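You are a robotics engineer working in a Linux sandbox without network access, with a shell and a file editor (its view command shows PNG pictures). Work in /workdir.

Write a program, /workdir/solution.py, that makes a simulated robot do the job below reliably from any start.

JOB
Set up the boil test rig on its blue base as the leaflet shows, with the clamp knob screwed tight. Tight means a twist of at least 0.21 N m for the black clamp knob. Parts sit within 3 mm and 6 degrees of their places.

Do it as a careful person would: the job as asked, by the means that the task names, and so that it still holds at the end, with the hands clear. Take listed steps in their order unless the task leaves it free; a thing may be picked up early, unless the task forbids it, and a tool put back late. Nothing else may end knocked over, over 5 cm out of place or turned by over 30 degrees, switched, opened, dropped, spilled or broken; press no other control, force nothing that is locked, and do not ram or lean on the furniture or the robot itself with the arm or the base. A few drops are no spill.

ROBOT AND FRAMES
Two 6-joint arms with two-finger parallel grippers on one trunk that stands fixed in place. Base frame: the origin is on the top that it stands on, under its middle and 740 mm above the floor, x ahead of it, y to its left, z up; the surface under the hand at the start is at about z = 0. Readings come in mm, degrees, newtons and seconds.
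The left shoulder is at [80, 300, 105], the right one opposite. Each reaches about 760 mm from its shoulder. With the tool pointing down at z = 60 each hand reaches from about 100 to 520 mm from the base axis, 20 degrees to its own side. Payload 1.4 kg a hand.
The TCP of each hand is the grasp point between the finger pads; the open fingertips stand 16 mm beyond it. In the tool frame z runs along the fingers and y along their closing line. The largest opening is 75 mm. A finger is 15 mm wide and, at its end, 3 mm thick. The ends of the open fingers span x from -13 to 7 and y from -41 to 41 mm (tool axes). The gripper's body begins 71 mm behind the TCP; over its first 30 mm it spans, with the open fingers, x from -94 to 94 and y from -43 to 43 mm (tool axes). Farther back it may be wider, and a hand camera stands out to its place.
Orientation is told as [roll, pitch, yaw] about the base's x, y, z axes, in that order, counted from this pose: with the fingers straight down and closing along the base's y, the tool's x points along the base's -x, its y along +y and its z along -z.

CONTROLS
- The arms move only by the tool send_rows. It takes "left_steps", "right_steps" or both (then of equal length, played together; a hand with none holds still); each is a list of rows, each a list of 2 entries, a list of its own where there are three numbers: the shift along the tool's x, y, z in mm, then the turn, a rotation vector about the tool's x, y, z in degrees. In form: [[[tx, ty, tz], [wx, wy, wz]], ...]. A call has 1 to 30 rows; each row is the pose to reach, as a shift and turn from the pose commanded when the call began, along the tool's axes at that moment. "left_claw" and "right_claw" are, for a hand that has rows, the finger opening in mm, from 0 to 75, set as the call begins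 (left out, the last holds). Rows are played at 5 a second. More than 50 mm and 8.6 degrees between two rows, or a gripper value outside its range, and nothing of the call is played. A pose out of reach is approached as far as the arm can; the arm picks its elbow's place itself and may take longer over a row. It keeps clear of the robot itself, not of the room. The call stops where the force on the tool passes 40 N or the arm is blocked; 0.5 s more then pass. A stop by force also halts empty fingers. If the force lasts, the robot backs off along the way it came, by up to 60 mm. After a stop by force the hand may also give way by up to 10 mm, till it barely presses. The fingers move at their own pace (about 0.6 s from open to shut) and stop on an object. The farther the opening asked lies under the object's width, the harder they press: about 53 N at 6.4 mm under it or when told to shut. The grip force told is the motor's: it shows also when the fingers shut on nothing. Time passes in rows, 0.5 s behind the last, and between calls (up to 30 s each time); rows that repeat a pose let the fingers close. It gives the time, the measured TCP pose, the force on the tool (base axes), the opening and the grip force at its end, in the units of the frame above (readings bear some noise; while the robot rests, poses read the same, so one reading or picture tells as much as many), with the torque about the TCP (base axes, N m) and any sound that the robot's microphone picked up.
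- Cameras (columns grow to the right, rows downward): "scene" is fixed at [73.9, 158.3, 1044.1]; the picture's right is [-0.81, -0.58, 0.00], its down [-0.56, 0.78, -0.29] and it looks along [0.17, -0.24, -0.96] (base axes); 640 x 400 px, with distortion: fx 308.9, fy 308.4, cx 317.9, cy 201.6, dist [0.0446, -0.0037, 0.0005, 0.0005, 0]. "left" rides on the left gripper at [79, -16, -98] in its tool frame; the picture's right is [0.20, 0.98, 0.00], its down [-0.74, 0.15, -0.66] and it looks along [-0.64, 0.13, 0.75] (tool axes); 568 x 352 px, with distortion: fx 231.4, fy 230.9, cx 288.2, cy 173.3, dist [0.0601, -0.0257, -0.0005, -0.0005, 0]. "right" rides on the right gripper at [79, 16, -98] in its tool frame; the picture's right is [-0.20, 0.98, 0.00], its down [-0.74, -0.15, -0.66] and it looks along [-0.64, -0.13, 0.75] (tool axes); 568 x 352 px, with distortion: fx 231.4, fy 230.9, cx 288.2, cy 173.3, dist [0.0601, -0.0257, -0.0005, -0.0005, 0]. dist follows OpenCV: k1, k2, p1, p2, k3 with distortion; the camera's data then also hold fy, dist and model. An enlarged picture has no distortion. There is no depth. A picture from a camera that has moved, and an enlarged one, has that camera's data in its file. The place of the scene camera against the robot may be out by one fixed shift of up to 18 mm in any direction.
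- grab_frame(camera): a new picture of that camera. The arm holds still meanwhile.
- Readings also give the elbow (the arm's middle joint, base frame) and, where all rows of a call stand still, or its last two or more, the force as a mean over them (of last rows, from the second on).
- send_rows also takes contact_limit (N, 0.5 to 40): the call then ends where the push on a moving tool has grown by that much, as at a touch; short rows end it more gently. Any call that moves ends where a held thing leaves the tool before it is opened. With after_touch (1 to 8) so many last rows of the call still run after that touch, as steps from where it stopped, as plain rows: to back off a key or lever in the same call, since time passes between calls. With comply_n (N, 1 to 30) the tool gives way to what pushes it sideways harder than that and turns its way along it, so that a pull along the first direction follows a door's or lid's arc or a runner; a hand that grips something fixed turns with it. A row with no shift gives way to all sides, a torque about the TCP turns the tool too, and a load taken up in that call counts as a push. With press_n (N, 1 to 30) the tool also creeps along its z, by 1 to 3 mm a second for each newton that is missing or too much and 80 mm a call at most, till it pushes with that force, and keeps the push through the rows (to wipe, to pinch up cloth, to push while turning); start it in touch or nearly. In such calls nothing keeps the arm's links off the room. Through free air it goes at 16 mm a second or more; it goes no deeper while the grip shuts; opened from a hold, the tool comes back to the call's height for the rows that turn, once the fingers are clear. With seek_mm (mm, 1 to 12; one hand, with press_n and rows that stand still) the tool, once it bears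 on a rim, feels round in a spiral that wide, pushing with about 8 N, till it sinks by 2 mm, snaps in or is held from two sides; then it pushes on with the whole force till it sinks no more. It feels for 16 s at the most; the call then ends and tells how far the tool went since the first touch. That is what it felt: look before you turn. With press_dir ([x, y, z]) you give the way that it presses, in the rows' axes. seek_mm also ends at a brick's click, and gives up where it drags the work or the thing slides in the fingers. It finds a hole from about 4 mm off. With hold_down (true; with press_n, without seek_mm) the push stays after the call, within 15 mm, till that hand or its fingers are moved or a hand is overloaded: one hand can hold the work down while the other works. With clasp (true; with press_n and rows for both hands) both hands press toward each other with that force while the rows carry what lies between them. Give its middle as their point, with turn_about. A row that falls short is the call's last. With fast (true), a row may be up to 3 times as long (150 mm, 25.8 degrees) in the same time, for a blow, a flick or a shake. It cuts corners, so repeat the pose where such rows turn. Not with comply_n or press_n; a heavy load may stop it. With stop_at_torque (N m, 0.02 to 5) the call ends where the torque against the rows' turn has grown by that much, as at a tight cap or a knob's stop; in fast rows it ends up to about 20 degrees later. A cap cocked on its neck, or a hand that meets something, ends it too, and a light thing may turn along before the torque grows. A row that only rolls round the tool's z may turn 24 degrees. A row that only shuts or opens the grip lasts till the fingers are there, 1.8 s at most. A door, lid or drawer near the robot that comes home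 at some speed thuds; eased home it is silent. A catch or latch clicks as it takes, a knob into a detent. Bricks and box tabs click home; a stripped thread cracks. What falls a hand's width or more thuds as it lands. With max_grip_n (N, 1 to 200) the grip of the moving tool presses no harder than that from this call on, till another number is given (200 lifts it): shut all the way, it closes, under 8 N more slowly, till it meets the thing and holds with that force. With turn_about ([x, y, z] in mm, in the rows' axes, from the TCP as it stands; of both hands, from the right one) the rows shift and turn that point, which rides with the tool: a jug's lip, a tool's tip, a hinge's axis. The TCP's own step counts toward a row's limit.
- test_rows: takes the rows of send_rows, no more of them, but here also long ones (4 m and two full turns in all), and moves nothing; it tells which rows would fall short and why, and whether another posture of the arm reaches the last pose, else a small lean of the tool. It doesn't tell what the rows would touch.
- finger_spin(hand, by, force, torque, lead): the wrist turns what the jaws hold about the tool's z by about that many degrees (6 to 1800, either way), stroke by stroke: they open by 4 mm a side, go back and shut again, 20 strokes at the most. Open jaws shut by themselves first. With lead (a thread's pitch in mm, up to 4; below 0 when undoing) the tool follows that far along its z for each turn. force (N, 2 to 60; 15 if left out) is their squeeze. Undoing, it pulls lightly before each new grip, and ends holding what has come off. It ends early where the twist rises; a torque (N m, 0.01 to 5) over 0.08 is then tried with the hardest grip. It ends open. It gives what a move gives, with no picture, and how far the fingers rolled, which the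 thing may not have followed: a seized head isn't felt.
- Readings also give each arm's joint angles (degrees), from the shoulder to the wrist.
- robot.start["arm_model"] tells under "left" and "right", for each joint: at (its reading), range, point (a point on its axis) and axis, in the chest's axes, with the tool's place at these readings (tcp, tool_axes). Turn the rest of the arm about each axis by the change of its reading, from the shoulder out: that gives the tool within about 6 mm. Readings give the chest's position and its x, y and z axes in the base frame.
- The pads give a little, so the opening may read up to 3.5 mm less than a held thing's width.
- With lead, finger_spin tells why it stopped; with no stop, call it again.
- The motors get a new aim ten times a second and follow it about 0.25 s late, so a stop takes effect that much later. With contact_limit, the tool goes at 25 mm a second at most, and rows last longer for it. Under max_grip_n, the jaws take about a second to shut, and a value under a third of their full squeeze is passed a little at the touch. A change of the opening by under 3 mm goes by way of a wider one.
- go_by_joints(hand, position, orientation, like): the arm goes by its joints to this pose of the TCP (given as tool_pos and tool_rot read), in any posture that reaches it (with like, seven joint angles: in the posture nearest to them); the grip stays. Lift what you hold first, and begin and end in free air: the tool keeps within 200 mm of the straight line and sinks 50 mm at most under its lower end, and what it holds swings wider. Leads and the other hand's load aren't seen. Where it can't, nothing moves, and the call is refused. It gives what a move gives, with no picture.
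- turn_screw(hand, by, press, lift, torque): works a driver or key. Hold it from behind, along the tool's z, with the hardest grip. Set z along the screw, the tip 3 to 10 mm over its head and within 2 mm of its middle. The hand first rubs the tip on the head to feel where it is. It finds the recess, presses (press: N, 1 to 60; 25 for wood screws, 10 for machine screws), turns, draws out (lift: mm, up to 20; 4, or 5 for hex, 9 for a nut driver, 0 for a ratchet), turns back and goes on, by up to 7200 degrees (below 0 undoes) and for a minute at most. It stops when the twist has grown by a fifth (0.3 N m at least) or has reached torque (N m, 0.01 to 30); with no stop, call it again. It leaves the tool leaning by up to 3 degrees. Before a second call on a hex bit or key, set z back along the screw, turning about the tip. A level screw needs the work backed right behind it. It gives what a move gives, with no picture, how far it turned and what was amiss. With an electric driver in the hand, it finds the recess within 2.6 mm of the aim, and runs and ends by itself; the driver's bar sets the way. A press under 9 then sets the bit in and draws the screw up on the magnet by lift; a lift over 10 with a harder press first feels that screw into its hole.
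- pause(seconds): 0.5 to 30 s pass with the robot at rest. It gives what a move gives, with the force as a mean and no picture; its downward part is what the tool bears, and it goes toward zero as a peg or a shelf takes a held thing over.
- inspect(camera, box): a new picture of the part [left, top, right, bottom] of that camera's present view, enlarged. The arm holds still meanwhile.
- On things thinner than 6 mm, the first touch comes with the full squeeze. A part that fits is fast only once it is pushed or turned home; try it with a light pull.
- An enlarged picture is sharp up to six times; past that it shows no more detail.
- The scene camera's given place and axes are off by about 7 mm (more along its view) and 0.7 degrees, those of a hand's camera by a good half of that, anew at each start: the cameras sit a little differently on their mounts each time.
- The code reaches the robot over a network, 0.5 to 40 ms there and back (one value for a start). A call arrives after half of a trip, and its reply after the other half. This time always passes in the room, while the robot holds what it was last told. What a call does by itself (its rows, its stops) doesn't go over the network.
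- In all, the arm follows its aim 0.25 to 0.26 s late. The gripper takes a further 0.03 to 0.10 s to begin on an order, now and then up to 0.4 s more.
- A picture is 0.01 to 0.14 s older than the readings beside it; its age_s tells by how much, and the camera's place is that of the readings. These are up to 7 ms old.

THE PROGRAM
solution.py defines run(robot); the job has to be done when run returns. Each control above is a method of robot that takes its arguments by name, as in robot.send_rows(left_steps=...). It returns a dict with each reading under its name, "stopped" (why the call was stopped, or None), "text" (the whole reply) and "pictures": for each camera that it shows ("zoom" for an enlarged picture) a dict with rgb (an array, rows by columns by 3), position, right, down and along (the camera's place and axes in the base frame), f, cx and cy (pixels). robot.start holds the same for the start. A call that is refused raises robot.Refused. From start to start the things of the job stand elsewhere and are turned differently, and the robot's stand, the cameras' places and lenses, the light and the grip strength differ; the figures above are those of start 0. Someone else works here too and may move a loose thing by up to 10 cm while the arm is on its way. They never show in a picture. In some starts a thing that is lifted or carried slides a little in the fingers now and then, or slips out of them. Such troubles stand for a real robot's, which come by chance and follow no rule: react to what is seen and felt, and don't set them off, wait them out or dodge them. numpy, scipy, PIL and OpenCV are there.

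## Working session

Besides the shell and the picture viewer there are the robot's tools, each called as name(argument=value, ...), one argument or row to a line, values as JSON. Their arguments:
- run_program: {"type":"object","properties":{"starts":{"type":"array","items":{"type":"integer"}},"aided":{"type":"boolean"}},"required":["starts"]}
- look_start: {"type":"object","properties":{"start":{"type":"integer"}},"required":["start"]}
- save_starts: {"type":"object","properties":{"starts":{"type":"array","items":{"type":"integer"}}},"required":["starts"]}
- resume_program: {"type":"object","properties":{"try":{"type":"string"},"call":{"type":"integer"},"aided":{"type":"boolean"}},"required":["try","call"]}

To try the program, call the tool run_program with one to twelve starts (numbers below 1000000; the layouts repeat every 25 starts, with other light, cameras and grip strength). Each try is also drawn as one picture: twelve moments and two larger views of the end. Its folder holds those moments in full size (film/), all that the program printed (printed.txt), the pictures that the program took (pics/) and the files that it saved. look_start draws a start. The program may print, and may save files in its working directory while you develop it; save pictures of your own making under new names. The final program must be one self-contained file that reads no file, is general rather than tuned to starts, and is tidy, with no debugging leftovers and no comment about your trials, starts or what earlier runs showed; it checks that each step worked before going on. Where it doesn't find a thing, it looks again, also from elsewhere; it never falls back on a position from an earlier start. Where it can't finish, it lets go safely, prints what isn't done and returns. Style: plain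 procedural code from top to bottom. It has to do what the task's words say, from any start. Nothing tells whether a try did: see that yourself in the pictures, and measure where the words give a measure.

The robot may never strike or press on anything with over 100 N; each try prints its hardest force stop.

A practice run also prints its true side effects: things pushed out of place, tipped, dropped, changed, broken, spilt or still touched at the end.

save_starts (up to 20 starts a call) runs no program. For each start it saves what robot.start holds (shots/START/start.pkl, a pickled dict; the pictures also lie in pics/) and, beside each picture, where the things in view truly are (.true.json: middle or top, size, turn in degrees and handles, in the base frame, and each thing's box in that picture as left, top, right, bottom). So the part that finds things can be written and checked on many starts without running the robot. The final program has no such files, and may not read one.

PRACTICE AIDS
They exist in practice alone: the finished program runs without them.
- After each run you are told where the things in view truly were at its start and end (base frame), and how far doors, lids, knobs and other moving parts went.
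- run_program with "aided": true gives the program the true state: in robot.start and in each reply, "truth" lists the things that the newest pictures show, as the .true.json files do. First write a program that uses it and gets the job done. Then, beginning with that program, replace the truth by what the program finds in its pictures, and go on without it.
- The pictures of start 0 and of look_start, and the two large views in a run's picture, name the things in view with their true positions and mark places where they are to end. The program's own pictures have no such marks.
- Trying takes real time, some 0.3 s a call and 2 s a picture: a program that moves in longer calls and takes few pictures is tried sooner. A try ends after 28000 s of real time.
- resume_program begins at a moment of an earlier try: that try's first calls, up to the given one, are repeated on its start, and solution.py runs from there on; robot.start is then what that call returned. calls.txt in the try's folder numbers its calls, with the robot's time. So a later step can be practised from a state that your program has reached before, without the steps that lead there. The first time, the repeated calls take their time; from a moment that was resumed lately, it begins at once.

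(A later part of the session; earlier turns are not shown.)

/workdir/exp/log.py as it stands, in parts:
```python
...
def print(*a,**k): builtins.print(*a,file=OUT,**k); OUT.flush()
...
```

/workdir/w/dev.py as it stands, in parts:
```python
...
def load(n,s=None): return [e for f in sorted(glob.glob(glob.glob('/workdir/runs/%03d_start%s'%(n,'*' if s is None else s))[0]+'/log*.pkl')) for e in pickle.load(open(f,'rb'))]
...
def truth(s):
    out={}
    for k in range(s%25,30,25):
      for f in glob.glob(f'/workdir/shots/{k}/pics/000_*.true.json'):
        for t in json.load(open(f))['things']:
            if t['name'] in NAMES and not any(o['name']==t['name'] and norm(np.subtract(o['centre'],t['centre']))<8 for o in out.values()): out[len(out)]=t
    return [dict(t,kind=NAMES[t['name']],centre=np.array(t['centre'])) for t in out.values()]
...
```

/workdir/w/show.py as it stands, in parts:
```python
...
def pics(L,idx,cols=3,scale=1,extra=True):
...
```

```bash
cd /workdir && for s in 73 71 52; do echo "=== $s"; cat runs/035_start$s/out.txt | cut -c1-170 | head -120; done
```

```text
=== 73
192.0 [315.71  80.3 ] 15
205 s heat tile r 2.6    ! the heat tile is not where it was
237 s heat tile l 3.3     left -0.6/0 2   seen 0.70 0.94 misfit 0.2 [-0.2  0.2  0.4  0.  -0. ]
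310 s burner l 1.5     left -0.1/0 2   seen 0.75 0.88 misfit 0.5 [-0.9  0.4  0.7  0.1  0.1]
376 s wick l 2.7     left -1.4/0 2   seen 0.75 0.74 misfit 0.6 [-0.4  0.3 -0.7  0.1 -0.2]
448 s simmer ring r 0.5    ! the simmer ring lies otherwise than planned
462 s simmer ring r 20.7 regrip 523 s simmer ring r 1.8     held up at 7.5   held up at 6.7   held up at 8.1   held up at 6.2  ! the simmer ring stopped 6 mm short of its
   held up at 6.9   held up at 6.5   held up at 6.3   held up at 6.7  ! the simmer ring stopped 7 mm short of its seat
   held up at 6.5   held up at 7.0   held up at 6.7   held up at 7.4  ! the simmer ring stopped 7 mm short of its seat
   held up at 7.6   held up at 6.6   held up at 7.3   held up at 6.0  ! the simmer ring stopped 6 mm short of its seat
   held up at 6.8   held up at 6.8   held up at 6.7   held up at 7.2  ! the simmer ring stopped 7 mm short of its seat
   held up at 7.2   held up at 6.3   held up at 7.0   held up at 6.4  ! the simmer ring stopped 6 mm short of its seat
   held up at 6.5   held up at 7.3   held up at 6.2   held up at 6.8  ! the simmer ring stopped 7 mm short of its seat
   held up at 7.1   held up at 7.2   held up at 7.1   held up at 6.3  ! the simmer ring stopped 6 mm short of its seat
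   held up at 6.9   held up at 6.9   held up at 6.6   held up at 6.5  ! the simmer ring stopped 7 mm short of its seat
   held up at 6.7   held up at 6.0   held up at 7.4   held up at 5.7  ! the simmer ring stopped 6 mm short of its seat
   held up at 7.9   held up at 6.5   held up at 6.3   held up at 6.5  ! the simmer ring stopped 7 mm short of its seat
   held up at 7.1   held up at 7.1   held up at 5.9   held up at 7.4  ! the simmer ring stopped 7 mm short of its seat
   held up at 8.4   held up at 6.3   held up at 6.8   held up at 7.2  ! the simmer ring stopped 7 mm short of its seat
   held up at 6.9   held up at 6.4   held up at 7.2   held up at 6.3  ! the simmer ring stopped 6 mm short of its seat
   held up at 7.1   held up at 6.1   held up at 6.0   held up at 7.2  ! the simmer ring stopped 7 mm short of its seat
   held up at 8.1   held up at 6.2   held up at 7.2   held up at 7.8  ! the simmer ring stopped 8 mm short of its seat
   held up at 6.5   held up at 6.9   held up at 7.4   held up at 7.6  ! the simmer ring stopped 8 mm short of its seat
   held up at 7.5   held up at 5.5   held up at 7.6   held up at 6.8  ! the simmer ring stopped 7 mm short of its seat
   held up at 7.3   held up at 7.1   held up at 6.0   held up at 6.4  ! the simmer ring stopped 6 mm short of its seat
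   held up at 17.3   held up at 6.8   held up at 5.8   held up at 5.4  ! the simmer ring stopped 5 mm short of its seat
  ! cpu 277
=== 71
168.6 [315.31 -17.82] 15
177 s heat tile r 2.6     left -0.7/0 2   seen 0.71 1.00 misfit 0.4 [ 0.3 -0.7  0.2 -0.5 -0.3]
248 s burner l 1.5     left -0.5/0 2   seen 0.69 0.88 misfit 0.3 [0.7 0.1 0.7 0.4 0.1]
314 s wick r 2.6     left -1.2/0 2   seen 0.74 0.71 misfit 0.6 [ 1.2  0.1 -0.6  0.5 -0.8]
386 s simmer ring l 1.7     left -1.8/0 2   seen 0.83 0.75 misfit 0.5 [ 0.7 -0.3 -0.4 -0.  -0.1]
  ! there is no way to take the spacer
451 s spacer l 2.9     left 26.3/24 2   seen 0.82 0.79 misfit 0.4 [ 0.1  0.9 -0.5 -0.1  0.  -0.2]
545 s pot ring r 7.1    ! the pot ring has slid in the fingers
   left -0.8/0 2   seen 0.73 0.76 misfit 0.6 [ 0.1 -0.2 -1.1  0.1  2.5  0.1]
  ! there is no way to take the spacer
  ! the spacer is out of reach
  ! there is no way to take the spacer
  ! the spacer is out of reach
  ! there is no way to take the spacer
  ! the spacer is out of reach
  ! there is no way to take the spacer
  ! the spacer is out of reach
  ! there is no way to take the spacer
  ! the spacer is out of reach
  ! there is no way to take the spacer
  ! the spacer is out of reach
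  ! there is no way to take the spacer
  ! the spacer is out of reach
  ! there is no way to take the spacer
  ! the spacer is out of reach
  ! there is no way to take the spacer
  ! the spacer is out of reach
  ! there is no way to take the spacer
  ! the spacer is out of reach
  ! there is no way to take the spacer
  ! the spacer is out of reach
  ! there is no way to take the spacer
  ! the spacer is out of reach
  ! there is no way to take the spacer
  ! the spacer is out of reach
  ! there is no way to take the spacer
  ! the spacer is out of reach
  ! there is no way to take the spacer
  ! the spacer is out of reach
  ! there is no way to take the spacer
  ! the spacer is out of reach
  ! there is no way to take the spacer
  ! the spacer is out of reach
  ! there is no way to take the spacer
  ! the spacer is out of reach
1070 s spacer r 18.0 regrip 1129 s spacer r 1.8     left -0.3/0 2   seen 0.86 0.84 misfit 0.5 [ 0.   0.2  1.  -0.2  0.   0.9]
1205 s pot l 0.0     left -0.5/0 2   seen 0.81 0.88 misfit 0.4 [-0.  -0.8 -1.   0.   2.4]
1275 s lid l 6.2     left -0.2/0 2   seen 0.79 0.91 misfit 0.8 [ 0.6 -1.4 -2.3 -0.7  3.2]
1355 s bung r 3.0     left -2.1/0 2   seen 0.95 0.88 misfit 0.8 [ 2.4 -2.1 -2.3 -0.2  2.8]
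1417 s probe arm r 5.6 regrip 1472 s probe arm l 1.3     left -0.0/0 2   seen 0.77 0.89 misfit 0.8 [ 0.1  0.3 -1.3  0.2  3.4  0.2]
1543 s knob r 0.3     left -1.4/0 2   seen 0.61 1.00 misfit 0.1 [-0.1 -0.2 -0.6 -0.5 -0.3]
1596 s strokes of 105 right cost 4.8
   wide trim 0.58 [ 0.2  2.7  0.2 -0.  -0.  -0.1]
   wide trim 0.61 [ 0.5  0.8 -0.7  0.   0.  -0.4]
   wide trim 0.62 [ 0.3  0.7 -0.5 -0.1  0.  -0.3]
   firm 23 [0.66 0.54 0.68] z 183.3
   firm 10 [0.68 0.79] z 183.2
2102 s thermometer r 6.9     left -1.2/0 2   seen 0.67 0.61 misfit 1.6 [ 2.1 -2.7  0.5 -2.3 -1.8]
  ! the thermometer sits askew
2174 s thermometer r 3.5     wide trim 0.59 [0.  0.1 1.4 0.2 0.1 0.4]
   wide trim 0.59 [ 0.2 -0.4 -0.2 -0.2  0.   0.5]
   left -0.4/0 2   wide trim 0.55 [ 0.5 -0.1 -0.4  0.  -0.   0.1]
   seen 0.69 0.59 misfit 0.6 [-1.4  0.2 -0.3  0.9 -0.4]
2232 s draft screen l 1.1     left -0.9/0 2   seen 0.74 0.72 misfit 0.3 [-0.2 -0.   0.6 -0.1  0.2 -0.3]
2290 s draft screen r 2.5    ! the draft screen has slid in the fingers
  ! the draft screen cannot reach its slot in this hold
  ! the draft screen cannot reach its slot in this hold
  ! the draft screen cannot reach its slot in this hold
  ! the draft screen cannot reach its slot in this hold
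  ! the draft screen cannot reach its slot in this hold
  ! the draft screen cannot reach its slot in this hold
  ! the draft screen cannot reach its slot in this hold
  ! the draft screen cannot reach its slot in this hold
  ! the draft screen cannot reach its slot in this hold
  ! the draft screen cannot reach its slot in this hold
  ! the draft screen cannot reach its slot in this hold
  ! the draft screen cannot reach its slot in this hold
  ! the draft screen cannot reach its slot in this hold
  ! the draft screen cannot reach its slot in this hold
  ! the draft screen cannot reach its slot in this hold
  ! the draft screen cannot reach its slot in this hold
  ! the draft screen cannot reach its slot in this hold
  ! the draft screen cannot reach its slot in this hold
  ! the draft screen cannot reach its slot in this hold
  ! the draft screen cannot reach its slot in this hold
  ! the draft screen cannot reach its slot in this hold
  ! the draft screen cannot reach its slot in this hold
  ! cpu 572
=== 52
207.2 [315.2   79.74] 15
212 s heat tile l 2.8     left -0.3/0 2   seen 0.71 1.00 misfit 0.2 [ 0.4 -0.   0.4  0.3  0.1]
280 s burner l 1.9     left -1.0/0 2   seen 0.70 0.83 misfit 0.3 [-0.4 -0.4  0.9  0.1 -0.1]
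344 s wick l 9.7     held up at 2.7   left 2.1/0 2   seen 0.64 0.87 misfit 0.5 [ 0.3  0.5 -0.5  0.7  1.5]
429 s simmer ring r 1.5     left -2.3/0 2   seen 0.82 0.79 misfit 0.5 [ 0.7 -0.2 -0.1  0.  -0.4]
493 s spacer l 3.0     left 23.6/24 2   seen 0.77 0.71 misfit 0.4 [ 0.   0.8 -0.1 -0.9  0.   0.2]
579 s pot ring l 8.0 regrip 638 s pot ring l 2.0     left -0.1/0 2   seen 0.61 0.73 misfit 0.4 [ 0.1 -0.5 -1.2 -0.1  2.  -0.1]
712 s spacer r 0.8     left -0.6/0 2   seen 0.76 0.81 misfit 0.5 [-0.   0.6  1.1 -0.3 -0.1  1.4]
788 s pot r 0.4     left -0.5/0 2   seen 0.79 0.68 misfit 0.5 [ 1.4  0.1 -1.8  0.   2.5]
850 s lid l 2.7     left -1.3/0 2   seen 0.70 1.00 misfit 0.4 [ 2.   0.8 -2.3  0.2  2.3]
909 s bung l 2.9     left -1.3/0 2   seen 0.92 0.90 misfit 0.7 [ 2.1  1.5 -2.1  0.   2.3]
977 s probe arm r 2.3     left -0.4/0 2   seen 0.74 0.94 misfit 0.8 [ 0.4 -0.2 -1.5 -0.1  3.7  0. ]
1039 s knob r 0.7     left -0.8/0 2   seen 0.62 1.00 misfit 0.4 [ 0.4 -0.9 -0.5  1.3  1.5]
1098 s strokes of 105 left cost 4.5
   wide trim 0.56 [ 3.3  0.8  0.2  0.2 -0.   1.4]
   wide trim 0.56 [ 1.9 -0.2  0.5  0.  -0.   1.1]
   wide trim 0.52 [ 1.5  0.8  0.7  0.2 -0.  -0. ]
   firm 27 [0.37 0.46 0.41 0.5 ] z 183.8
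   firm 18 [0.35 0.31 0.52 0.59] z 183.5
1567 s thermometer l 2.8    ! the thermometer has slid in the fingers
   held up at 74.1   held up at 72.0   held up at 38.4   left 38.4/0 2  ! the thermometer is not in its seat
  ! there is no way to take the thermometer
  ! the thermometer is out of reach
  ! there is no way to take the thermometer
  ! the thermometer is out of reach
  ! there is no way to take the thermometer
  ! the thermometer is out of reach
  ! there is no way to take the thermometer
  ! the thermometer is out of reach
  ! there is no way to take the thermometer
  ! the thermometer is out of reach
  ! there is no way to take the thermometer
  ! the thermometer is out of reach
  ! there is no way to take the thermometer
  ! the thermometer is out of reach
  ! there is no way to take the thermometer
  ! the thermometer is out of reach
  ! there is no way to take the thermometer
  ! the thermometer is out of reach
  ! there is no way to take the thermometer
  ! the thermometer is out of reach
  ! there is no way to take the thermometer
  ! the thermometer is out of reach
  ! there is no way to take the thermometer
  ! the thermometer is out of reach
  ! there is no way to take the thermometer
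  ! the thermometer is out of reach
  ! there is no way to take the thermometer
  ! the thermometer is out of reach
  ! there is no way to take the thermometer
  ! the thermometer is out of reach
  ! there is no way to take the thermometer
  ! the thermometer is out of reach
  ! there is no way to take the thermometer
  ! the thermometer is out of reach
  ! there is no way to take the thermometer
  ! the thermometer is out of reach
  ! there is no way to take the thermometer
  ! the thermometer is out of reach
  ! there is no way to take the thermometer
  ! the thermometer is out of reach
  ! there is no way to take the thermometer
  ! the thermometer is out of reach
  ! cpu 383
```

```bash
cd /workdir && cat src/g_view.py src/z_run.py
```

```text
# ---------------------------------------------------------------- taking pictures

def camera_pose(arm, error, q):
    return true_tool(arm, error, q) @ arm.given_mount @ nudge(error[CAMERA_SEAT], np.zeros(3))


def look(job, arm, points=None):
    """A picture from this hand's camera, enlarged to the points if any are given."""
    if not job.at_rest:
        rest(job)
    q, size = read_joints(job, arm), arm.lens["size"]
    C = camera_pose(arm, arm.error, q)
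    middle, half = size / 2, size / 2
    if points is not None:
        flat = (project(arm.lens, apply(inverse(C), points)) - arm.lens["centre"]).clip(-size, size) / arm.lens["f"]
        uv = flat * (1 + arm.bulge * (flat ** 2).sum(1, keepdims=True).clip(0, 0.6)) * arm.lens["f"] + arm.lens["centre"]
        half = np.clip((np.ptp(uv, axis=0) / size).max(), 1 / 5.5, 1) * size / 2
        middle = np.clip((uv.min(0) + uv.max(0)) / 2, half, size - half)
    frame = [int(round(v)) for v in (*(middle - half), *(middle + half))]
    pic = picture_of(job.robot.inspect(camera=arm.hand, box=frame)["pictures"]["zoom"])
    return {**pic, "pose": C, "joints": q, "arm": arm, "grippers": grippers_of(job)}


def grippers_of(job):
    return [(gripper_mesh(opening_of(job, arm)), tool_pose(job, arm)) for arm in job.arms.values()]


def corners_around(centre, half):
    return np.array(centre) + np.array(half) * [(x, y, z) for x in (-1, 1) for y in (-1, 1) for z in (-1, 1)]


def outlooks(job, arm, middle):
    """Postures from all around that have the point in the picture beyond the fingertips, with the camera's pose in each."""
    side, slant, distance, roll, u, v = job.dice.uniform((0, 3, 170, 0, -35, -32), (360, 70, 560, 360, 35, -3), (30000, 6)).T
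    R = spin(Z, side) @ spin(X, 180 - slant) @ spin(Z, roll)
    C = pose(middle - distance[:, None] * R[:, :, 2], R @ spin(X, v) @ spin(Y, u))
    T = C @ inverse(arm.given_mount)
    q = solve_joints(arm.foot, T)
    keep = (joint_room(q) > 9) & (np.abs(q[:, 4]) < 62) & (wrist_reach(q) > LEAST_WRIST_REACH + 45) & (T[:, 2, 3] > 95) & (C[:, 0, 3] > 20)
    return q[keep], C[keep]


def in_the_open(lens, points):
    """Which points lie in the picture and clear of the nearly shut fingers?"""
    u, v = np.moveaxis(project(lens, points) - lens["centre"], -1, 0) / lens["f"]
    return in_frame(lens, points, 14) & ((v < -0.2) | (np.abs(u) > 0.3 + 0.75 * v))


def blocked(eye, points, blocks):
    """Which lines of sight from the eye to the points pass through a block, or close by it?"""
    hit, rays = np.zeros(len(points), bool), (points - eye).astype(np.float32).T
    for P, half, _ in blocks:
        start, ways = (eye - P[:3, 3]) @ P[:3, :3], P[:3, :3].T.astype(np.float32) @ rays + 1e-6
        a, b = ((side * (half + 2) - start).astype(np.float32)[:, None] / ways for side in (-1, 1))
        hit |= np.maximum(np.minimum(a, b).max(0), 0) < np.minimum(np.maximum(a, b).min(0), 1)
    return hit


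def best_views(job, arms, points, liking, without=None, keep_off=(), margin=MARGIN, checks=40):
    """Free postures that show the points, as (arm, posture), best first; liking rates postures and eyes."""
    rated = []
    for arm in arms:
        q, C = outlooks(job, arm, points.mean(0))
        if not len(q):
            continue
        shown = in_the_open(arm.lens, (points - C[:, None, :3, 3]) @ C[:, :3, :3]).mean(1)
        score = 6 * shown + liking(arm, q, C[:, :3, 3]) - sweep(q, posture(job, arm)) / 1500
        best = np.argsort(-score)[:600]
        other = other_arm(job, arm)
        idle = arm_blocks(other, other.home if len(arms) > 1 else posture(job, other), opening_of(job, other))
        room = arm_clearance(arm, q[best], hand_balls(arm, NARROW), stacked([OVER_LOOSE_PARTS, *obstacles(job), *idle, *keep_off]), margin)
        for k in best[(room >= margin) & (room_of(arm, q[best]) > 3)][:checks]:
            hiding = obstacles(job, without) + idle + arm_blocks(arm, q[k])[4:]
            rated.append((score[k] - 6 * blocked(C[k, :3, 3], points, hiding).mean(), arm, q[k]))
    return [(arm, q) for _, arm, q in sorted(rated, key=lambda entry: -entry[0])]


def take_view(job, views, clear_other=True):
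    """Go to the first of the views that there is a way to; gives the arm."""
    for arm, q in views[:4]:
        try:
            if clear_other:
                go_home(job, other_arm(job, arm))
            if sweep(q, posture(job, arm)) > 20:
                travel(job, arm, q, NARROW)
            return arm
        except Trouble:
            continue
    raise Trouble("no place to look from")


def elevation(ways):
    return np.degrees(np.arcsin(unit(ways)[..., 2]))


def from_above(pic, middle, half, scale):
    """The level square around middle as the camera would see it looking straight down, at scale mm a pixel."""
    eye, steps = pic["pose"][:3, 3], np.arange(-int(half / scale), int(half / scale) + 1) * scale
    spots = middle + np.stack(np.meshgrid(steps, -steps, [0]), -1)[:, :, 0]
    seen = apply(inverse(pic["pose"]), spots)
    return {"tone": sample(pic["tone"], project(pic, seen)), "shown": in_frame(pic, seen, 1), "spots": spots, "scale": scale,
            "pose": pose(eye, np.diag([1.0, -1, -1])), "f": (eye - middle)[2] / scale, "centre": (eye - spots[0, 0])[:2] * [1, -1] / scale}


def sights_of(job, pics, *without):
    """What fit_pose needs of pictures: also the things that may stand in the way."""
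    blockers = [(thing.kind.shape, thing.pose) for thing in job.things if thing not in without]
    return [(pic, pic["pose"], blockers + pic["grippers"]) for pic in pics]


def slid(pic, T, middle, pixels):
    """The pose swung about the camera so that its middle moves by these pixels."""
    seen = apply(inverse(pic["pose"]) @ T, middle)
    swing = np.degrees(np.cross(unit(seen), unit(seen + np.append(pixels, 0) * seen[2] / pic["f"])))
    return turned(T, pic["pose"][:3, :3] @ swing, pic["pose"][:3, 3])


# ---------------------------------------------------------------- the blue base and calibration

BOARD_TOP = 9.0
# Straight ahead of the shoulder, pointing down, the fingertips lie within millimetres of their reading.
WORK_POSTURES = np.array([(0, 25, -16, 81, 0, 0), (0, -2, 30, 62, 0, 0)], float)


def fit_base(pics, T, pixels):
    """The base's pose near T as these pictures from one place show it."""
    sights = [(pic, pic["pose"], pic["grippers"]) for pic in pics]
    shifts = [best_shifts(pics[0], BASE, [inverse(pics[0]["pose"]) @ T], pixels, shrink)[0][1] for shrink in (2, 4)]
    fits = [fit_pose(BASE.shape, slid(pics[0], T, BASE.middle, shift), sights[:1], held_by(15, 4), (14, 8, 4, 2.5), 500) for shift in shifts]
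    best = max(fits, key=lambda fit: fit.share)
    fine = fit_pose(BENCH, best.pose, sights, held_by(15, 4), (6, 3.5, 2), 1200)
    return Record(pose=fine.pose, share=best.share, told=fine.told)


def spot_base(pic):
    """Look for a blue plate of the right size on a ground of another colour; gives its pose or None."""
    top = from_above(pic, np.array([370, 0, BOARD_TOP + 14]), 620, 6.0)
    blue, shown = top["tone"][..., 2] - top["tone"][..., 0], top["shown"] & (np.abs(top["spots"][..., 0] - 370) < 330)
    blue[~shown] = np.median(blue[shown])
    u, v = np.meshgrid(np.arange(-150, 151, 6), np.arange(150, -151, -6))
    guesses = []
    for yaw in range(0, 180, 12):
        c, s = heading(yaw)[:2]
        out = np.maximum(np.abs(c * u + s * v) - 67, np.abs(c * v - s * u) - 100)
        inside, around = out < 0, (out > 0) & (out < 28)
        score = cv2.filter2D(blue, -1, (inside / inside.sum() - around / around.sum()).astype(np.float32))
        guesses.append((score.max(), *top["spots"].reshape(-1, 3)[score.argmax(), :2], yaw))
    fits = [fit_base([pic], pose((x, y, BOARD_TOP), turn(Z * (yaw + flip))), 14)
            for _, x, y, yaw in sorted(guesses)[-3:] for flip in (0, 90, 180, 270)]
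    best = max(fits, key=lambda fit: fit.share)
    return best.pose if best.share > 0.56 else None


def add_sighting(job, pic, T, told):
    """Keep where a picture showed the base, and work out anew the arms' errors and the base's place."""
    doubt = np.linalg.inv(told + held_by(20, 5)) + np.diag([0.5] * 3 + [0.12] * 3) ** 2
    pic["arm"].sightings.append((pic["joints"], inverse(pic["pose"]) @ T, np.linalg.cholesky(np.linalg.inv(doubt)).T))
    arms = [arm for arm in job.arms.values() if arm.sightings]
    data = [[np.array(column) for column in zip(*arm.sightings)] for arm in arms]
    middle = BENCH["middle"]

    def misses(x):
        base, seen_off, usual_off = pose((*x[:2], BOARD_TOP), turn(Z * x[2])), [], []
        for arm, error, (q, seen, weight) in zip(arms, x[3:].reshape(len(arms), -1), data):
            off = inverse(camera_pose(arm, error, q) @ seen) @ base
            seen_off.append((weight @ np.hstack([apply(off, middle) - middle, rotvec_of(off[:, :3, :3])])[..., None])[..., 0])
            tips_off = true_tool(arm, error, WORK_POSTURES) - chain(FOOT[arm.hand], WORK_POSTURES)[-1]
            usual_off += [(error - USUAL_ERROR) / ERROR_SPREAD, tips_off[:, :3, 3].ravel() / 4]
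        return np.concatenate([np.vstack(seen_off).ravel()] + usual_off)

    x = np.concatenate([job.base.pose[:2, 3], [bearing(job.base.pose[:3, 0])], *(arm.error for arm in arms)])
    count = sum(len(arm.sightings) for arm in arms)
    for round_number in range(5):
        miss = misses(x)
        slopes = np.column_stack([misses(x + 0.01 * step) - miss for step in np.eye(len(x))]) / 0.01
        weight = np.ones(len(miss))
        if round_number > 1:
            weight[:6 * count] = np.repeat(1 / np.sqrt(1 + (miss[:6 * count].reshape(-1, 6) ** 2).mean(1) / 2), 6)
        x -= np.linalg.lstsq(slopes * weight[:, None], miss * weight, rcond=None)[0]
    job.bench = job.base.pose = pose((*x[:2], BOARD_TOP), turn(Z * x[2]))
    for arm, error in zip(arms, x[3:].reshape(len(arms), -1)):
        arm.error = error


def find_base(job):
    """Look over the bench from high up, from one place after another, till the blue base shows."""
    for x, y in ((320, 0), (320, 250), (320, -250), (200, 0), (450, 0)):
        middle = np.array([x, y, 0.0])

        def liking(arm, q, eyes):
            lowest = np.minimum(eyes[:, 2], chain(arm.foot, q)[-1][:, 2, 3])
            return elevation(eyes - middle) / 30 - (lowest < 320) * 9 - (eyes[:, 0] > 330) * 9

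        arm = take_view(job, best_views(job, list(job.arms.values()), corners_around(middle, (130, 280, 0)), liking, margin=40))
        T = spot_base(look(job, arm))
        if T is not None:
            job.bench = pose((*T[:2, 3], BOARD_TOP), turn(Z * bearing(T[:3, 0])))
            job.base = new_thing(job, BASE, job.bench)
            return arm
    raise Trouble("the blue base was not found")


def calibrate(job, arm, wanted=7):
    """See the base from postures as unlike as can be, first from safely high up."""
    for _ in range(2 * wanted):
        known = len(arm.sightings)
        if known >= wanted:
            return
        points = apply(job.base.pose, [(x, y, 5) for x in (-75, 75) for y in (-108, 108)] + [(*POST, 100), (*POST, 180)])

        def liking(_, q, eyes):
            ways, tips = eyes - points[:4].mean(0), chain(arm.foot, q)[-1][:, :3, 3]
            fresh = np.min([np.linalg.norm((q - seen) / (25, 25, 25, 25, 35, 70), axis=1) for seen in arm.visited] or [0], 0)
            risky = (tips[:, 2] < (300 if known < 2 else 170)) | (tips[:, 0] > job.base.pose[0, 3] + 110) | (wrist_reach(q) < 160)
            return np.minimum(fresh, 3) * 0.6 - np.abs(np.linalg.norm(ways, axis=1) - 330) / 250 - (elevation(ways) < 32) * 3 - risky * 9

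        take_view(job, best_views(job, [arm], points, liking, job.base, margin=40 if known < 2 else 22, checks=6))
        arm.visited.append(posture(job, arm))
        rest(job, 2.0 if known < 3 else 0.5)
        pics = [look(job, arm, points.mean(0) + (1.6 if known < 2 else 1.15) * (points - points.mean(0))), look(job, arm)]
        fit = fit_base(pics, job.base.pose, pics[0]["f"] * (0.22 if known < 2 else 0.05))
        if fit.share > 0.56:
            add_sighting(job, pics[0], fit.pose, fit.told)
            job.wide_views += pics[1:] if known >= 2 else []
    if len(arm.sightings) < 4:
        raise Trouble(f"the {arm.hand} camera could not be calibrated")


def find_leaflet(job):
    """Try the sheet's outline all along the back of the board; unless it is found, all that strip is avoided.

    The frame printed on it can pass for its lower edge, so it is taken to stand no farther back than it can.
    """
    sights, level = sights_of(job, job.wide_views), held_by((15, 15, 1), (0.3, 0.3, 2))
    starts = [job.base.pose @ pose((200, y, -BOARD_TOP)) for y in range(-300, 301, 20)]
    best = max((fit_pose(LEAFLET.shape, T, sights, level, (16, 8, 3), 120) for T in starts), key=lambda fit: fit.evidence)
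    if best.share > 0.48:
        x, y, _ = (inverse(job.bench) @ best.pose)[:3, 3]
        job.leaflet = new_thing(job, LEAFLET, job.bench @ pose((min(x, 203), y, -BOARD_TOP)))


def new_thing(job, kind, T):
    job.things.append(Record(kind=kind, pose=T, held=False, seated=kind in (BASE, LEAFLET)))
    return job.things[-1]


def new_job(robot):
    arms = {}
    for hand, side in zip(HANDS, (1, -1)):
        shot, aim = robot.start["pictures"][hand], joint_reading(hand, robot.start)
        C = pose(shot["position"], Rotation.from_matrix(np.column_stack([shot["right"], shot["down"], shot["along"]])).as_matrix())
        arms[hand] = Record(hand=hand, aim=aim, way=np.zeros(6), slack=np.zeros(6), foot=FOOT[hand], error=USUAL_ERROR.copy(), sightings=[], visited=[],
                            given_mount=inverse(chain(FOOT[hand], aim)[-1]) @ C,
                            lens={key: picture_of(shot)[key] for key in ("f", "centre", "size")}, bulge=shot["dist"][0],
                            home=np.array([side * 5.0, -36, 12, 66, 0, 0]), meant=None, barred=[], load=None, hold=None, rig=None)
        fingers, palm = hand_balls(arms[hand], WIDEST)
        arms[hand].hull = np.vstack([fingers[::3], palm[:-9], palm[-1] - [0, 0, 0, 6]]).astype(np.float32)
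    return Record(robot=robot, reading=robot.start, arms=arms, dice=np.random.default_rng(0), things=[], base=None, bench=None, leaflet=None, wide_views=[],
                  mounted=[], tight=False, at_rest=True, stopped=None, last_place=None, stops=[], direct=True, setbacks=0, leeway=1.0)


def park_arms(job):
    """Turn the arms' homes away from the rig."""
    for arm in job.arms.values():
        side = np.sign(arm.foot[1, 3])
        arm.home[0] = side * np.interp(side * job.base.pose[1, 3], (-60, 180), (0, 50))


def raise_hands(job):
    """Lean each arm back from where it stands, which lifts its hand, and then fold it."""
    for arm in job.arms.values():
        q = posture(job, arm)
        play(job, arm, paced(arm, np.linspace(q, q - [0, 22, 0, 0, 0, 0], 80), 40, 7))
        go_home(job, arm)


def run(robot):
    job = new_job(robot)
    try:
        get_ready(job)
        for step in LEAFLET_STEPS:
            mount(job, step)
    except (Trouble, robot.Refused) as trouble:
        print(trouble)
    withdraw(job)
    undone = [f"mount the {step.kind.name}" for step in LEAFLET_STEPS[len(job.mounted):]] + ["tighten the knob"] * (not job.tight)
    print("Not done: " + ", ".join(undone) if undone else "The rig is set up and its knob is tight.")
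```

```bash
cd /workdir && cat w/show.py; cat exp/log.py; cat exp/wrap.py; cat exp/e12.py exp/e15.py; ls runs/035_start73 | head -30
```

```text
exec(open('dev.py').read())
def dump(L,a,b,plays=True):
    for i in range(a,min(b,len(L))):
        e=L[i]; t=e['tag']
        if t=='play' and plays:
            h=e['hand']; r=e['reading']; print(i,'%.1f'%r['time'],'/'.join(e['by'][:2]),h[0],len(e['aims']),'p',np.round(apply(e['tool'],PINCH),1),'F',r[h+'_wrist_force'],'w',r[h+'_grip_width'],r[h+'_grip_force'],(r['stopped'] or '')[:50],' '.join(x for x in e['text'].split('\n') if x.startswith('heard')))
        elif t not in('play','pic'):
            d={k:(np.round(v,2) if isinstance(v,(float,np.floating)) else v) for k,v in e.items() if k not in('state','tag','pose','before','rig','goal','force','stopped')}
            if 'before' in e: d['moved']=nudge_of(inverse(e['before'])@e['pose'],np.zeros(3))
            print(i,t,' '.join(f'{k}={v}' for k,v in d.items()))
def pics(L,idx,cols=3,scale=1,extra=True):
    ims=[]
    for i in idx:
        e=L[i]; p=L[e['n']] if 'n' in e else e; pic=unpack(p); items=[]; back=inverse(pic['pose'])
        if e['tag']=='hold': items=[(K[e['kind']].shape,back@p['state']['arms'][pic['hand']]['tool']@e['pose'])]
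        elif e['tag']=='rig':
            D=e['pose']@inverse(p['state']['things'][0][1]); items=[(K[n].shape,back@D@T) for n,T,h,sd in p['state']['things'] if sd and n!='leaflet']
        elif 'kind' in e: items=[(K[e['kind']].shape,back@e['pose'])]
        elif extra: items=[(K[n].shape,back@T) for n,T,h,sd in p['state']['things'] if not h and n!='leaflet']
        ims.append(overlay(pic,items,scale,count=int(500*scale),text=f"{i} {e['tag']} {e.get('share',0):.2f}"))
    sheet(ims,cols)
def find(L,tag,**k): return [i for i,e in enumerate(L) if e['tag']==tag and all(e.get(a)==b for a,b in k.items())]
if __name__=='__main__' and len(sys.argv)>3:
    L=load(int(sys.argv[1]),int(sys.argv[2]))
    if sys.argv[3]=='d': dump(L,int(sys.argv[4]),int(sys.argv[5]))
    if sys.argv[3]=='t':
        ts=[i for i,e in enumerate(L) if 'reading' in e and float(sys.argv[4])<=e['reading']['time']<=float(sys.argv[5])]; dump(L,ts[0],ts[-1]+2,len(sys.argv)<7)
    if sys.argv[3]=='p': pics(L,[int(x) for x in sys.argv[4:]])

# ---- development logging (not part of the final program)
import pickle, time, traceback, os, sys, builtins
np.set_printoptions(precision=2,suppress=True,linewidth=200)
LOG=[]; COUNT=[0]; OUT=open('out.txt','w',buffering=1)
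def print(*a,**k): builtins.print(*a,file=OUT,**k); OUT.flush()
def flush():
    pickle.dump(LOG,open('log_%03d.pkl'%((COUNT[0]-1)//200),'wb')); LOG.clear()
def keep(tag,**kw):
    LOG.append(dict(tag=tag,**kw)); COUNT[0]+=1
    if len(LOG)==200: flush()
def pack(pic):
    p={k:v for k,v in pic.items() if k in('f','centre','size','pose','joints')}
    p['jpg']=cv2.imencode('.jpg',pic['rgb'],[cv2.IMWRITE_JPEG_QUALITY,93,cv2.IMWRITE_JPEG_SAMPLING_FACTOR,cv2.IMWRITE_JPEG_SAMPLING_FACTOR_444])[1]; p['hand']=pic['arm'].hand
    return p
def state(job):
    return dict(time=job.reading['time'],things=[(t.kind.name,t.pose,t.held,t.seated) for t in job.things],bench=job.bench,setbacks=job.setbacks,
      arms={h:dict(error=a.error,given_mount=a.given_mount,tool=tool_pose(job,a),opening=opening_of(job,a),hold=a.hold,aim=a.aim,home=a.home,foot=a.foot,load=a.load and job.things.index(a.load)) for h,a in job.arms.items()})
def slim(r): return {k:v for k,v in r.items() if k not in('text','pictures')}
_look=look
def look(job,arm,*a,**k):
    p=_look(job,arm,*a,**k); p['n']=COUNT[0]; keep('pic',by=sys._getframe(1).f_code.co_name,pic=pack(p),state=state(job),reading=slim(job.reading),call=job.robot.calls); return p
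_play=play
def play(job,arm,aims,*a,**k):
    done=_play(job,arm,aims,*a,**k); f=sys._getframe(1); by=[]
    while f and len(by)<4: by.append(f.f_code.co_name); f=f.f_back
    keep('play',by=by,hand=arm.hand,aims=aims,args=a,kw=k,reading=slim(job.reading),text=' '.join(x for x in job.reading['text'].split('\n') if x.startswith('heard')),tool=tool_pose(job,arm),call=job.robot.calls)
    if not done: print('  STOP',job.reading['time'],by[:3],job.stopped)
    return done
def save():
    print('cpu %.0f'%time.process_time())
    if LOG: flush()
import types
class Counted:
    def __init__(s,robot): s.robot,s.calls,s.start,s.Refused=robot,0,robot.start,robot.Refused
    def __getattr__(s,name):
        def call(**k):
            s.calls+=1; r=getattr(s.robot,name)(**k)
            if name=='send_rows' and (r['stopped'] or 'short by' in r['text']) or name=='go_by_joints' or 'heard' in r['text']:
                keep('said',call=s.calls,name=name,time=r.get('time'),text=' | '.join(x for x in r['text'].split('\n') if not x.startswith(('left_','right_','chest','time','left joints','right joints'))))
            return r
        return call
_KINDS={k.name:k for k in [BASE,LEAFLET]+[st.kind for st in LEAFLET_STEPS]}
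def checkpoint(job,name):
    class P(pickle.Pickler):
        def persistent_id(s,o):
            if o is job.robot: return 'robot'
            if o is job.wide_views: return 'none'
            if isinstance(o,Record) and _KINDS.get(getattr(o,'name',None)) is o: return o.name
        def reducer_override(s,o):
            return (types.SimpleNamespace,(),o.__dict__) if isinstance(o,Record) else NotImplemented
    job.stops=[]; job.reading=slim(job.reading)
    with open(f'ck_{name}_{job.robot.calls}.pkl','wb') as f: P(f).dump(job)
def restore(robot,path):
    class U(pickle.Unpickler):
        def persistent_load(s,p): return robot if p=='robot' else [] if p=='none' else _KINDS[p]
        def find_class(s,m,n): return Record if n=='SimpleNamespace' else super().find_class(m,n)
    return U(open(path,'rb')).load()

_refit=refit
def refit(track,sights,mm,count=400,tries=1):
    before=track.pose; ok=_refit(track,sights,mm,count,tries); by=sys._getframe(1).f_code.co_name
    kind=next((k.name for k in [BASE]+[st.kind for st in LEAFLET_STEPS] if k.shape is track.shape),None)
    tag={'watch_hold':'hold','check_seat':'seated','watch_knob':'knob'}.get(by,by)
    if kind: keep(tag,n=sights[0][0]['n'],ns=[s[0]['n'] for s in sights],kind=kind,before=before,pose=track.pose,share=track.share,in_view=track.in_view,tries=tries)
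    if tag=='seated': SEATED.append(track)
    if by=='trim' and tries>20: print('   wide trim %.2f'%track.share,np.round(nudge_of(inverse(before)@track.pose,np.array([*POST,80])),1))
    return ok
SEATED=[]
_trim=trim
def trim(job,arm,pics,things):
    _trim(job,arm,pics,things); keep('trim',n=pics[0]['n'],hand=arm.hand,share=arm.rig.share,in_view=arm.rig.in_view,off=nudge_of(FOOT[arm.hand]@inverse(arm.foot),apply(job.base.pose,(0,0,80))))
_take=take
def take(job,thing,plan):
    print(f"{job.reading['time']:.0f} s {thing.kind.name} {plan.arm.hand[0]} {plan.cost:.1f} {'' if plan.direct else 'regrip'} ",end=''); keep('grip',kind=thing.kind.name,width=plan.width,state=state(job)); _take(job,thing,plan)
_put_in=put_in
def put_in(job,arm,step,viewers,drop):
    left=_put_in(job,arm,step,viewers,drop); print(f"   left {left:.1f}/{drop:.0f} {len(viewers)}",end=''); return left
_lower=lower
def lower(job,arm,T,rises,steer,push=5.0):
    left=_lower(job,arm,T,rises,steer,push); keep('lower',left=left,rises=np.round(rises,1),off=apply(tool_pose(job,arm)@arm.hold,arm.load.kind.foot)-apply(T@arm.hold,arm.load.kind.foot))
    if left>max(min(rises),0)+2.5: print(f'   held up at {left:.1f}',end='')
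    return left
_misfit=misfit
def misfit(job,step,T):
    m=_misfit(job,step,T); t=max(SEATED[-2:],key=lambda t:t.share)
    print(f"   seen {t.share:.2f} {t.in_view:.2f} misfit {m:.1f}",np.round(nudge_of(inverse(job.base.pose@step.place)@T,step.kind.middle),1)[:5 if len(step.kind.same)>=ROUND else 6]); return m
_plan_strokes=plan_strokes
def plan_strokes(job,knob):
    p=_plan_strokes(job,knob); print(f"{job.reading['time']:.0f} s strokes of {p.stroke} {p.arm.hand} cost {p.cost:.1f}"); return p
TW=[]
_twist_felt=twist_felt
def twist_felt(job,arm,axis):
    t=_twist_felt(job,arm,axis); TW.append(t); keep('twist',felt=t,off=apply(tool_pose(job,arm),PINCH)-axis); return t
_turn_once=turn_once
def turn_once(job,plan,axis,drags,leap):
    TW.clear(); a,firm=_turn_once(job,plan,axis,drags,leap)
    if firm or a<plan.stroke: print('   firm' if firm else '   cut',a,np.round(TW[-7:],2),'z %.1f'%apply(inverse(job.base.pose),axis)[2])
    return a,firm
def _said(s,*a): Exception.__init__(s,*a); builtins.print('  !',end=' ',file=OUT) if sys._getframe(1).f_code.co_name not in('find_path','take_view') else 0
Trouble.__init__=_said
def run(robot):
    try: run2(Counted(robot))
    except Trouble as t: builtins.print('GAVE UP',t)
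    except Exception: builtins.print(''.join(traceback.format_exc().splitlines(True)[-7:]))
    finally: save()
def run2(robot):
    job=new_job(robot)
    try:
        get_ready(job); job.wide_views.clear()
        print(job.reading['time'],job.base.pose[:2,3],len(loose(job)))
        for i,st in enumerate(LEAFLET_STEPS):
            checkpoint(job,i); mount(job,st)
        builtins.print('ALL DONE',job.reading['time'])
    except Trouble as t: builtins.print('GAVE UP',t)
    withdraw(job)
    keep('end',state=state(job))
def run2(robot):
    job=restore(robot,CK); job.reading=robot.start; job.stopped=None
    for a in job.arms.values(): a.barred=[]; a.rig=None
    robot.calls=int(CK[:-4].split('_')[-1])
    for i in range(len(job.mounted),15):
        checkpoint(job,i); mount(job,LEAFLET_STEPS[i])
    for a in job.arms.values(): go_home(job,a)
CK='/workdir/runs/024_start5/ck_11_608.pkl'
calls.txt
ck_0_121.pkl
ck_1_208.pkl
ck_2_271.pkl
ck_3_334.pkl
film
film.png
log_000.pkl
log_001.pkl
log_002.pkl
log_003.pkl
log_004.pkl
log_005.pkl
log_006.pkl
log_007.pkl
log_008.pkl
log_009.pkl
log_010.pkl
log_011.pkl
log_012.pkl
log_013.pkl
log_014.pkl
out.txt
pics
printed.txt
solution.py
```

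```bash
cd /workdir/w && cat ../runs/035_start73/printed.txt | cut -c1-300 | head -20; python show.py 35 73 t 425 530 x | cut -c1-200 | head -60; cat dev.py | head -60
```

```text
GAVE UP the simmer ring could not be put in place
328 lower left=-1.38 rises=[21.  18.5 16.  13.5 10.   0.  -1.5 -2.5 -3.5] off=[-0.64  0.81 -1.38]
334 trim n=332 hand=right share=0.77 in_view=0.73 off=[ 0.12  0.52  0.63 -0.01 -0.13  0.23]
337 trim n=335 hand=left share=0.78 in_view=0.67 off=[ 0.77 -0.54  1.62 -0.04 -0.13  0.08]
338 seated n=332 ns=[332, 335] kind=wick share=0.75 in_view=0.74 tries=5 moved=[-0.06  0.1  -1.43  0.09 -0.17 -0.  ]
339 seated n=332 ns=[332, 335] kind=wick share=0.75 in_view=0.74 tries=13 moved=[ 0.39 -0.13 -0.58 -0.18  0.27  0.  ]
343 said call=337 name=go_by_joints time=447.1 text=
346 grip kind=simmer ring width=46
349 take n=348 ns=[348] kind=simmer ring share=0.83 in_view=1.0 tries=17 moved=[  1.8    1.09  -3.18  -0.55 -12.58  -0.  ]
356 grip kind=simmer ring width=46
359 take n=358 ns=[358] kind=simmer ring share=0.6 in_view=1.0 tries=17 moved=[-2.18 -3.6   1.55  3.81  0.63  0.  ]
362 take n=361 ns=[361] kind=simmer ring share=0.43 in_view=1.0 tries=3 moved=[ 0.51  0.19 -0.01 -0.03  0.43 -0.  ]
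365 take n=364 ns=[364] kind=simmer ring share=0.57 in_view=1.0 tries=3 moved=[ 1.05  0.3   0.23  0.19  0.16 -0.03]
374 hold n=373 ns=[373] kind=simmer ring share=0.75 in_view=0.96 tries=9 moved=[-0.55  0.25  0.69 -2.39 -1.8   0.  ]
383 lower left=-4.22 rises=[20  9  5  2 -1 -3 -5] off=[ 0.54  1.47 -4.21]
389 said call=382 name=go_by_joints time=521.6 text=
398 grip kind=simmer ring width=46
import sys,glob,pickle,time,os
for _f in sorted(glob.glob('/workdir/src/[a-y]_*.py')): exec(compile(open(_f).read(),_f,'exec'))
np.set_printoptions(precision=2,suppress=True,linewidth=200)
def load(n,s=None): return [e for f in sorted(glob.glob(glob.glob('/workdir/runs/%03d_start%s'%(n,'*' if s is None else s))[0]+'/log*.pkl')) for e in pickle.load(open(f,'rb'))]
def shot(e):
    c,p=list(e['pictures'].items())[0]; p=dict(p); p['rgb']=cv2.imdecode(p['rgb'],1); return p
def campose(p): return pose(p['position'],Rotation.from_matrix(np.array([p['right'],p['down'],p['along']]).T).as_matrix())
def sheet(ims,cols,name='/workdir/w/a.png',size=None):
    size=size or (ims[0].shape[1],ims[0].shape[0])
    ims=[cv2.resize(i,size,interpolation=cv2.INTER_AREA) if (i.shape[1],i.shape[0])!=size else i for i in ims]
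    while len(ims)%cols: ims.append(np.zeros_like(ims[0]))
    cv2.imwrite(name,np.vstack([np.hstack(ims[i:i+cols]) for i in range(0,len(ims),cols)])[...,::-1])
def gam(im,g=0.6): return (255*(im/255.)**g).astype(np.uint8)
def overlay(pic,items,scale=1,count=900,g=0.7,blockers=(),text=None,im=None):
    if im is None: im=cv2.resize(gam(pic['rgb'],g),None,fx=scale,fy=scale,interpolation=cv2.INTER_CUBIC)
    for k,(m,T) in enumerate(items):
        P,_,o,_=visible_edges(pic,m,T,count,blockers)
        for u,oo in zip((project(pic,apply(T,P))+0.5)*scale-0.5,o):
            x,y=int(round(u[0])),int(round(u[1])); im[y,x]=[(255,0,255),(0,255,0),(255,255,0),(0,255,255)][k%4] 
    if text: cv2.putText(im,text,(3,14),0,0.45,(255,255,255),1)
    return im
def edge_samples(shape,eye,count,sharp=0.85):
    front=(shape["N"]@eye>shape["D"])[shape["sides"]]; outline=front[:,0]!=front[:,1]
    use=np.flatnonzero(outline|(front[:,0]&shape["fold"]))
    a,b=shape["V"][shape["ends"][use]].transpose(1,0,2)
    length=np.linalg.norm(np.cross(b-a,unit(a-eye)),axis=1)+1e-9; total=np.cumsum(length)
    spots=(np.arange(count)+0.5)*total[-1]/count; k=np.searchsorted(total,spots); t=(total[k]-spots)/length[k]
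    P=b[k]-t[:,None]*(b-a)[k]; seen=~hidden(shape,eye,P)
    return shape['ends'][use][k][seen],t[seen],P[seen],unit(b-a)[k][seen]
def fit_shape(build,par,free,views,reach=(6,4,3,2,1.5,1.5),count=900,sig=1.5,pp=None):
    """views: list of [T_cam_obj,[pics],blockers]; par dict; updates in place"""
    p0=dict(par)
    for px in reach:
        m=build(par); dV=[]
        for k in free: dV.append((build({**par,k:par[k]+0.01})['V']-m['V'])/0.01)
        dV=np.array(dV); n=len(free); D=[]
        for v in views:
            T=v[0]; rows=[]
            for pic in v[1]:
                e,t,P,W=edge_samples(m,inverse(T)[:3,3],count); keep=in_frame(pic,apply(T,P))
                for o,To in (v[2] if len(v)>2 else []):
                    b=inverse(To); keep&=~hidden(o,b[:3,3],apply(b@T,P))
                if keep.sum()<5: continue
                e,t,P,W=e[keep],t[keep],P[keep],W[keep]
                uv,ac,al=edge_normals(pic,T,P,W); J=motion_rows(pic,T,P,ac,m['middle'])
                dP=dV[:,e[:,1]]*(1-t)[None,:,None]+dV[:,e[:,0]]*t[None,:,None]
                rows.append((J,np.einsum('kni,ni->nk',dP,J[:,:3]),*edge_candidates(pic,uv,ac,al,math.ceil(max(1.5*px,4)))))
            D.append([np.concatenate(x) for x in zip(*rows)] if rows else None)
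        x=np.zeros(n+6*len(views))
        for sp in px*np.array([.8,.8,.65,.5,.5,.5]):
            H=np.eye(len(x))*1e-2; g=np.zeros(len(x)); H[:n,:n]=np.eye(n)/sig**2; g[:n]=-(np.array([par[k]-p0[k] for k in free])+x[:n])/sig**2
            for i,d in enumerate(D):
                if d is None: continue
                idx=np.r_[0:n,n+6*i:n+6*i+6]; J=np.hstack([d[1],d[0]])
                miss,tr=match(d[2],d[3],J@x[idx],sp); w=tr/(3*max(sp,1)**2)
                H[np.ix_(idx,idx)]+=J.T@(J*w[:,None]); g[idx]+=J.T@(w*miss)
                if pp is not None: H[np.ix_(idx[n:],idx[n:])]+=pp; g[idx[n:]]-=pp@x[idx[n:]]
            x+=np.linalg.solve(H,g)
        for i,k in enumerate(free): par[k]+=x[i]
        for i,v in enumerate(views): v[0]=v[0]@nudge(x[n+6*i:n+6*i+6],m['middle'])
```

```bash
cd /workdir/w && cat > v45.py <<'E'
exec(open('show.py').read().split("\nif __name__")[0])
L=load(35,73)
for i in (346,356,398):
    st=L[i]['state']
    for n,T,h,s in st['things']:
        if n=='simmer ring': print(i,T[:3,3],T[:3,2])
print([ (k,v) for k,v in truth(73).items() if 'simmer' in k] if isinstance(truth(73),dict) else [t for t in truth(73) if 'simmer' in str(t)])
idx=[i for i,e in enumerate(L[:460]) if e['tag']=='pic' and i>340]
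print([(i,L[i]['by']) for i in idx])
pics(L,[344,345,349,354,355,359,374,396,397],3)
E
python v45.py
```

```text
346 [452.63 -40.14  19.16] [ 0.23 -0.01  0.97]
356 [454.08 -39.55  17.03] [-0.01 -0.05 -1.  ]
398 [ 247.05 -208.55   14.15] [-0.03  0.01  1.  ]
[{'name': 'copper simmer ring', 'centre': array([452., -38.,  15.]), 'size': [46.0, 46.0, 12.0], 'yaw': -165.0, 'tilt': 0, 'foot_top_z': [9.0, 21.0], 'box': [358, 183, 371, 194], 'kind': 'simmer ring'}]
[(344, 'scan'), (345, 'identify'), (348, 'take'), (352, 'scan'), (353, 'identify'), (354, 'identify'), (355, 'identify'), (358, 'take'), (361, 'take'), (364, 'take'), (373, 'deliver'), (390, 'scan'), (391, 'identify'), (392, 'identify'), (393, 'identify'), (394, 'identify'), (395, 'identify'), (396, 'identify'), (397, 'identify'), (400, 'take'), (403, 'take'), (406, 'take'), (415, 'deliver'), (420, 'watch_rig'), (421, 'watch_rig'), (423, 'watch_rig'), (424, 'watch_rig'), (429, 'watch_rig'), (430, 'watch_rig'), (432, 'watch_rig'), (433, 'watch_rig'), (438, 'watch_rig'), (439, 'watch_rig'), (441, 'watch_rig'), (442, 'watch_rig'), (456, 'watch_rig'), (457, 'watch_rig'), (459, 'watch_rig')]
```

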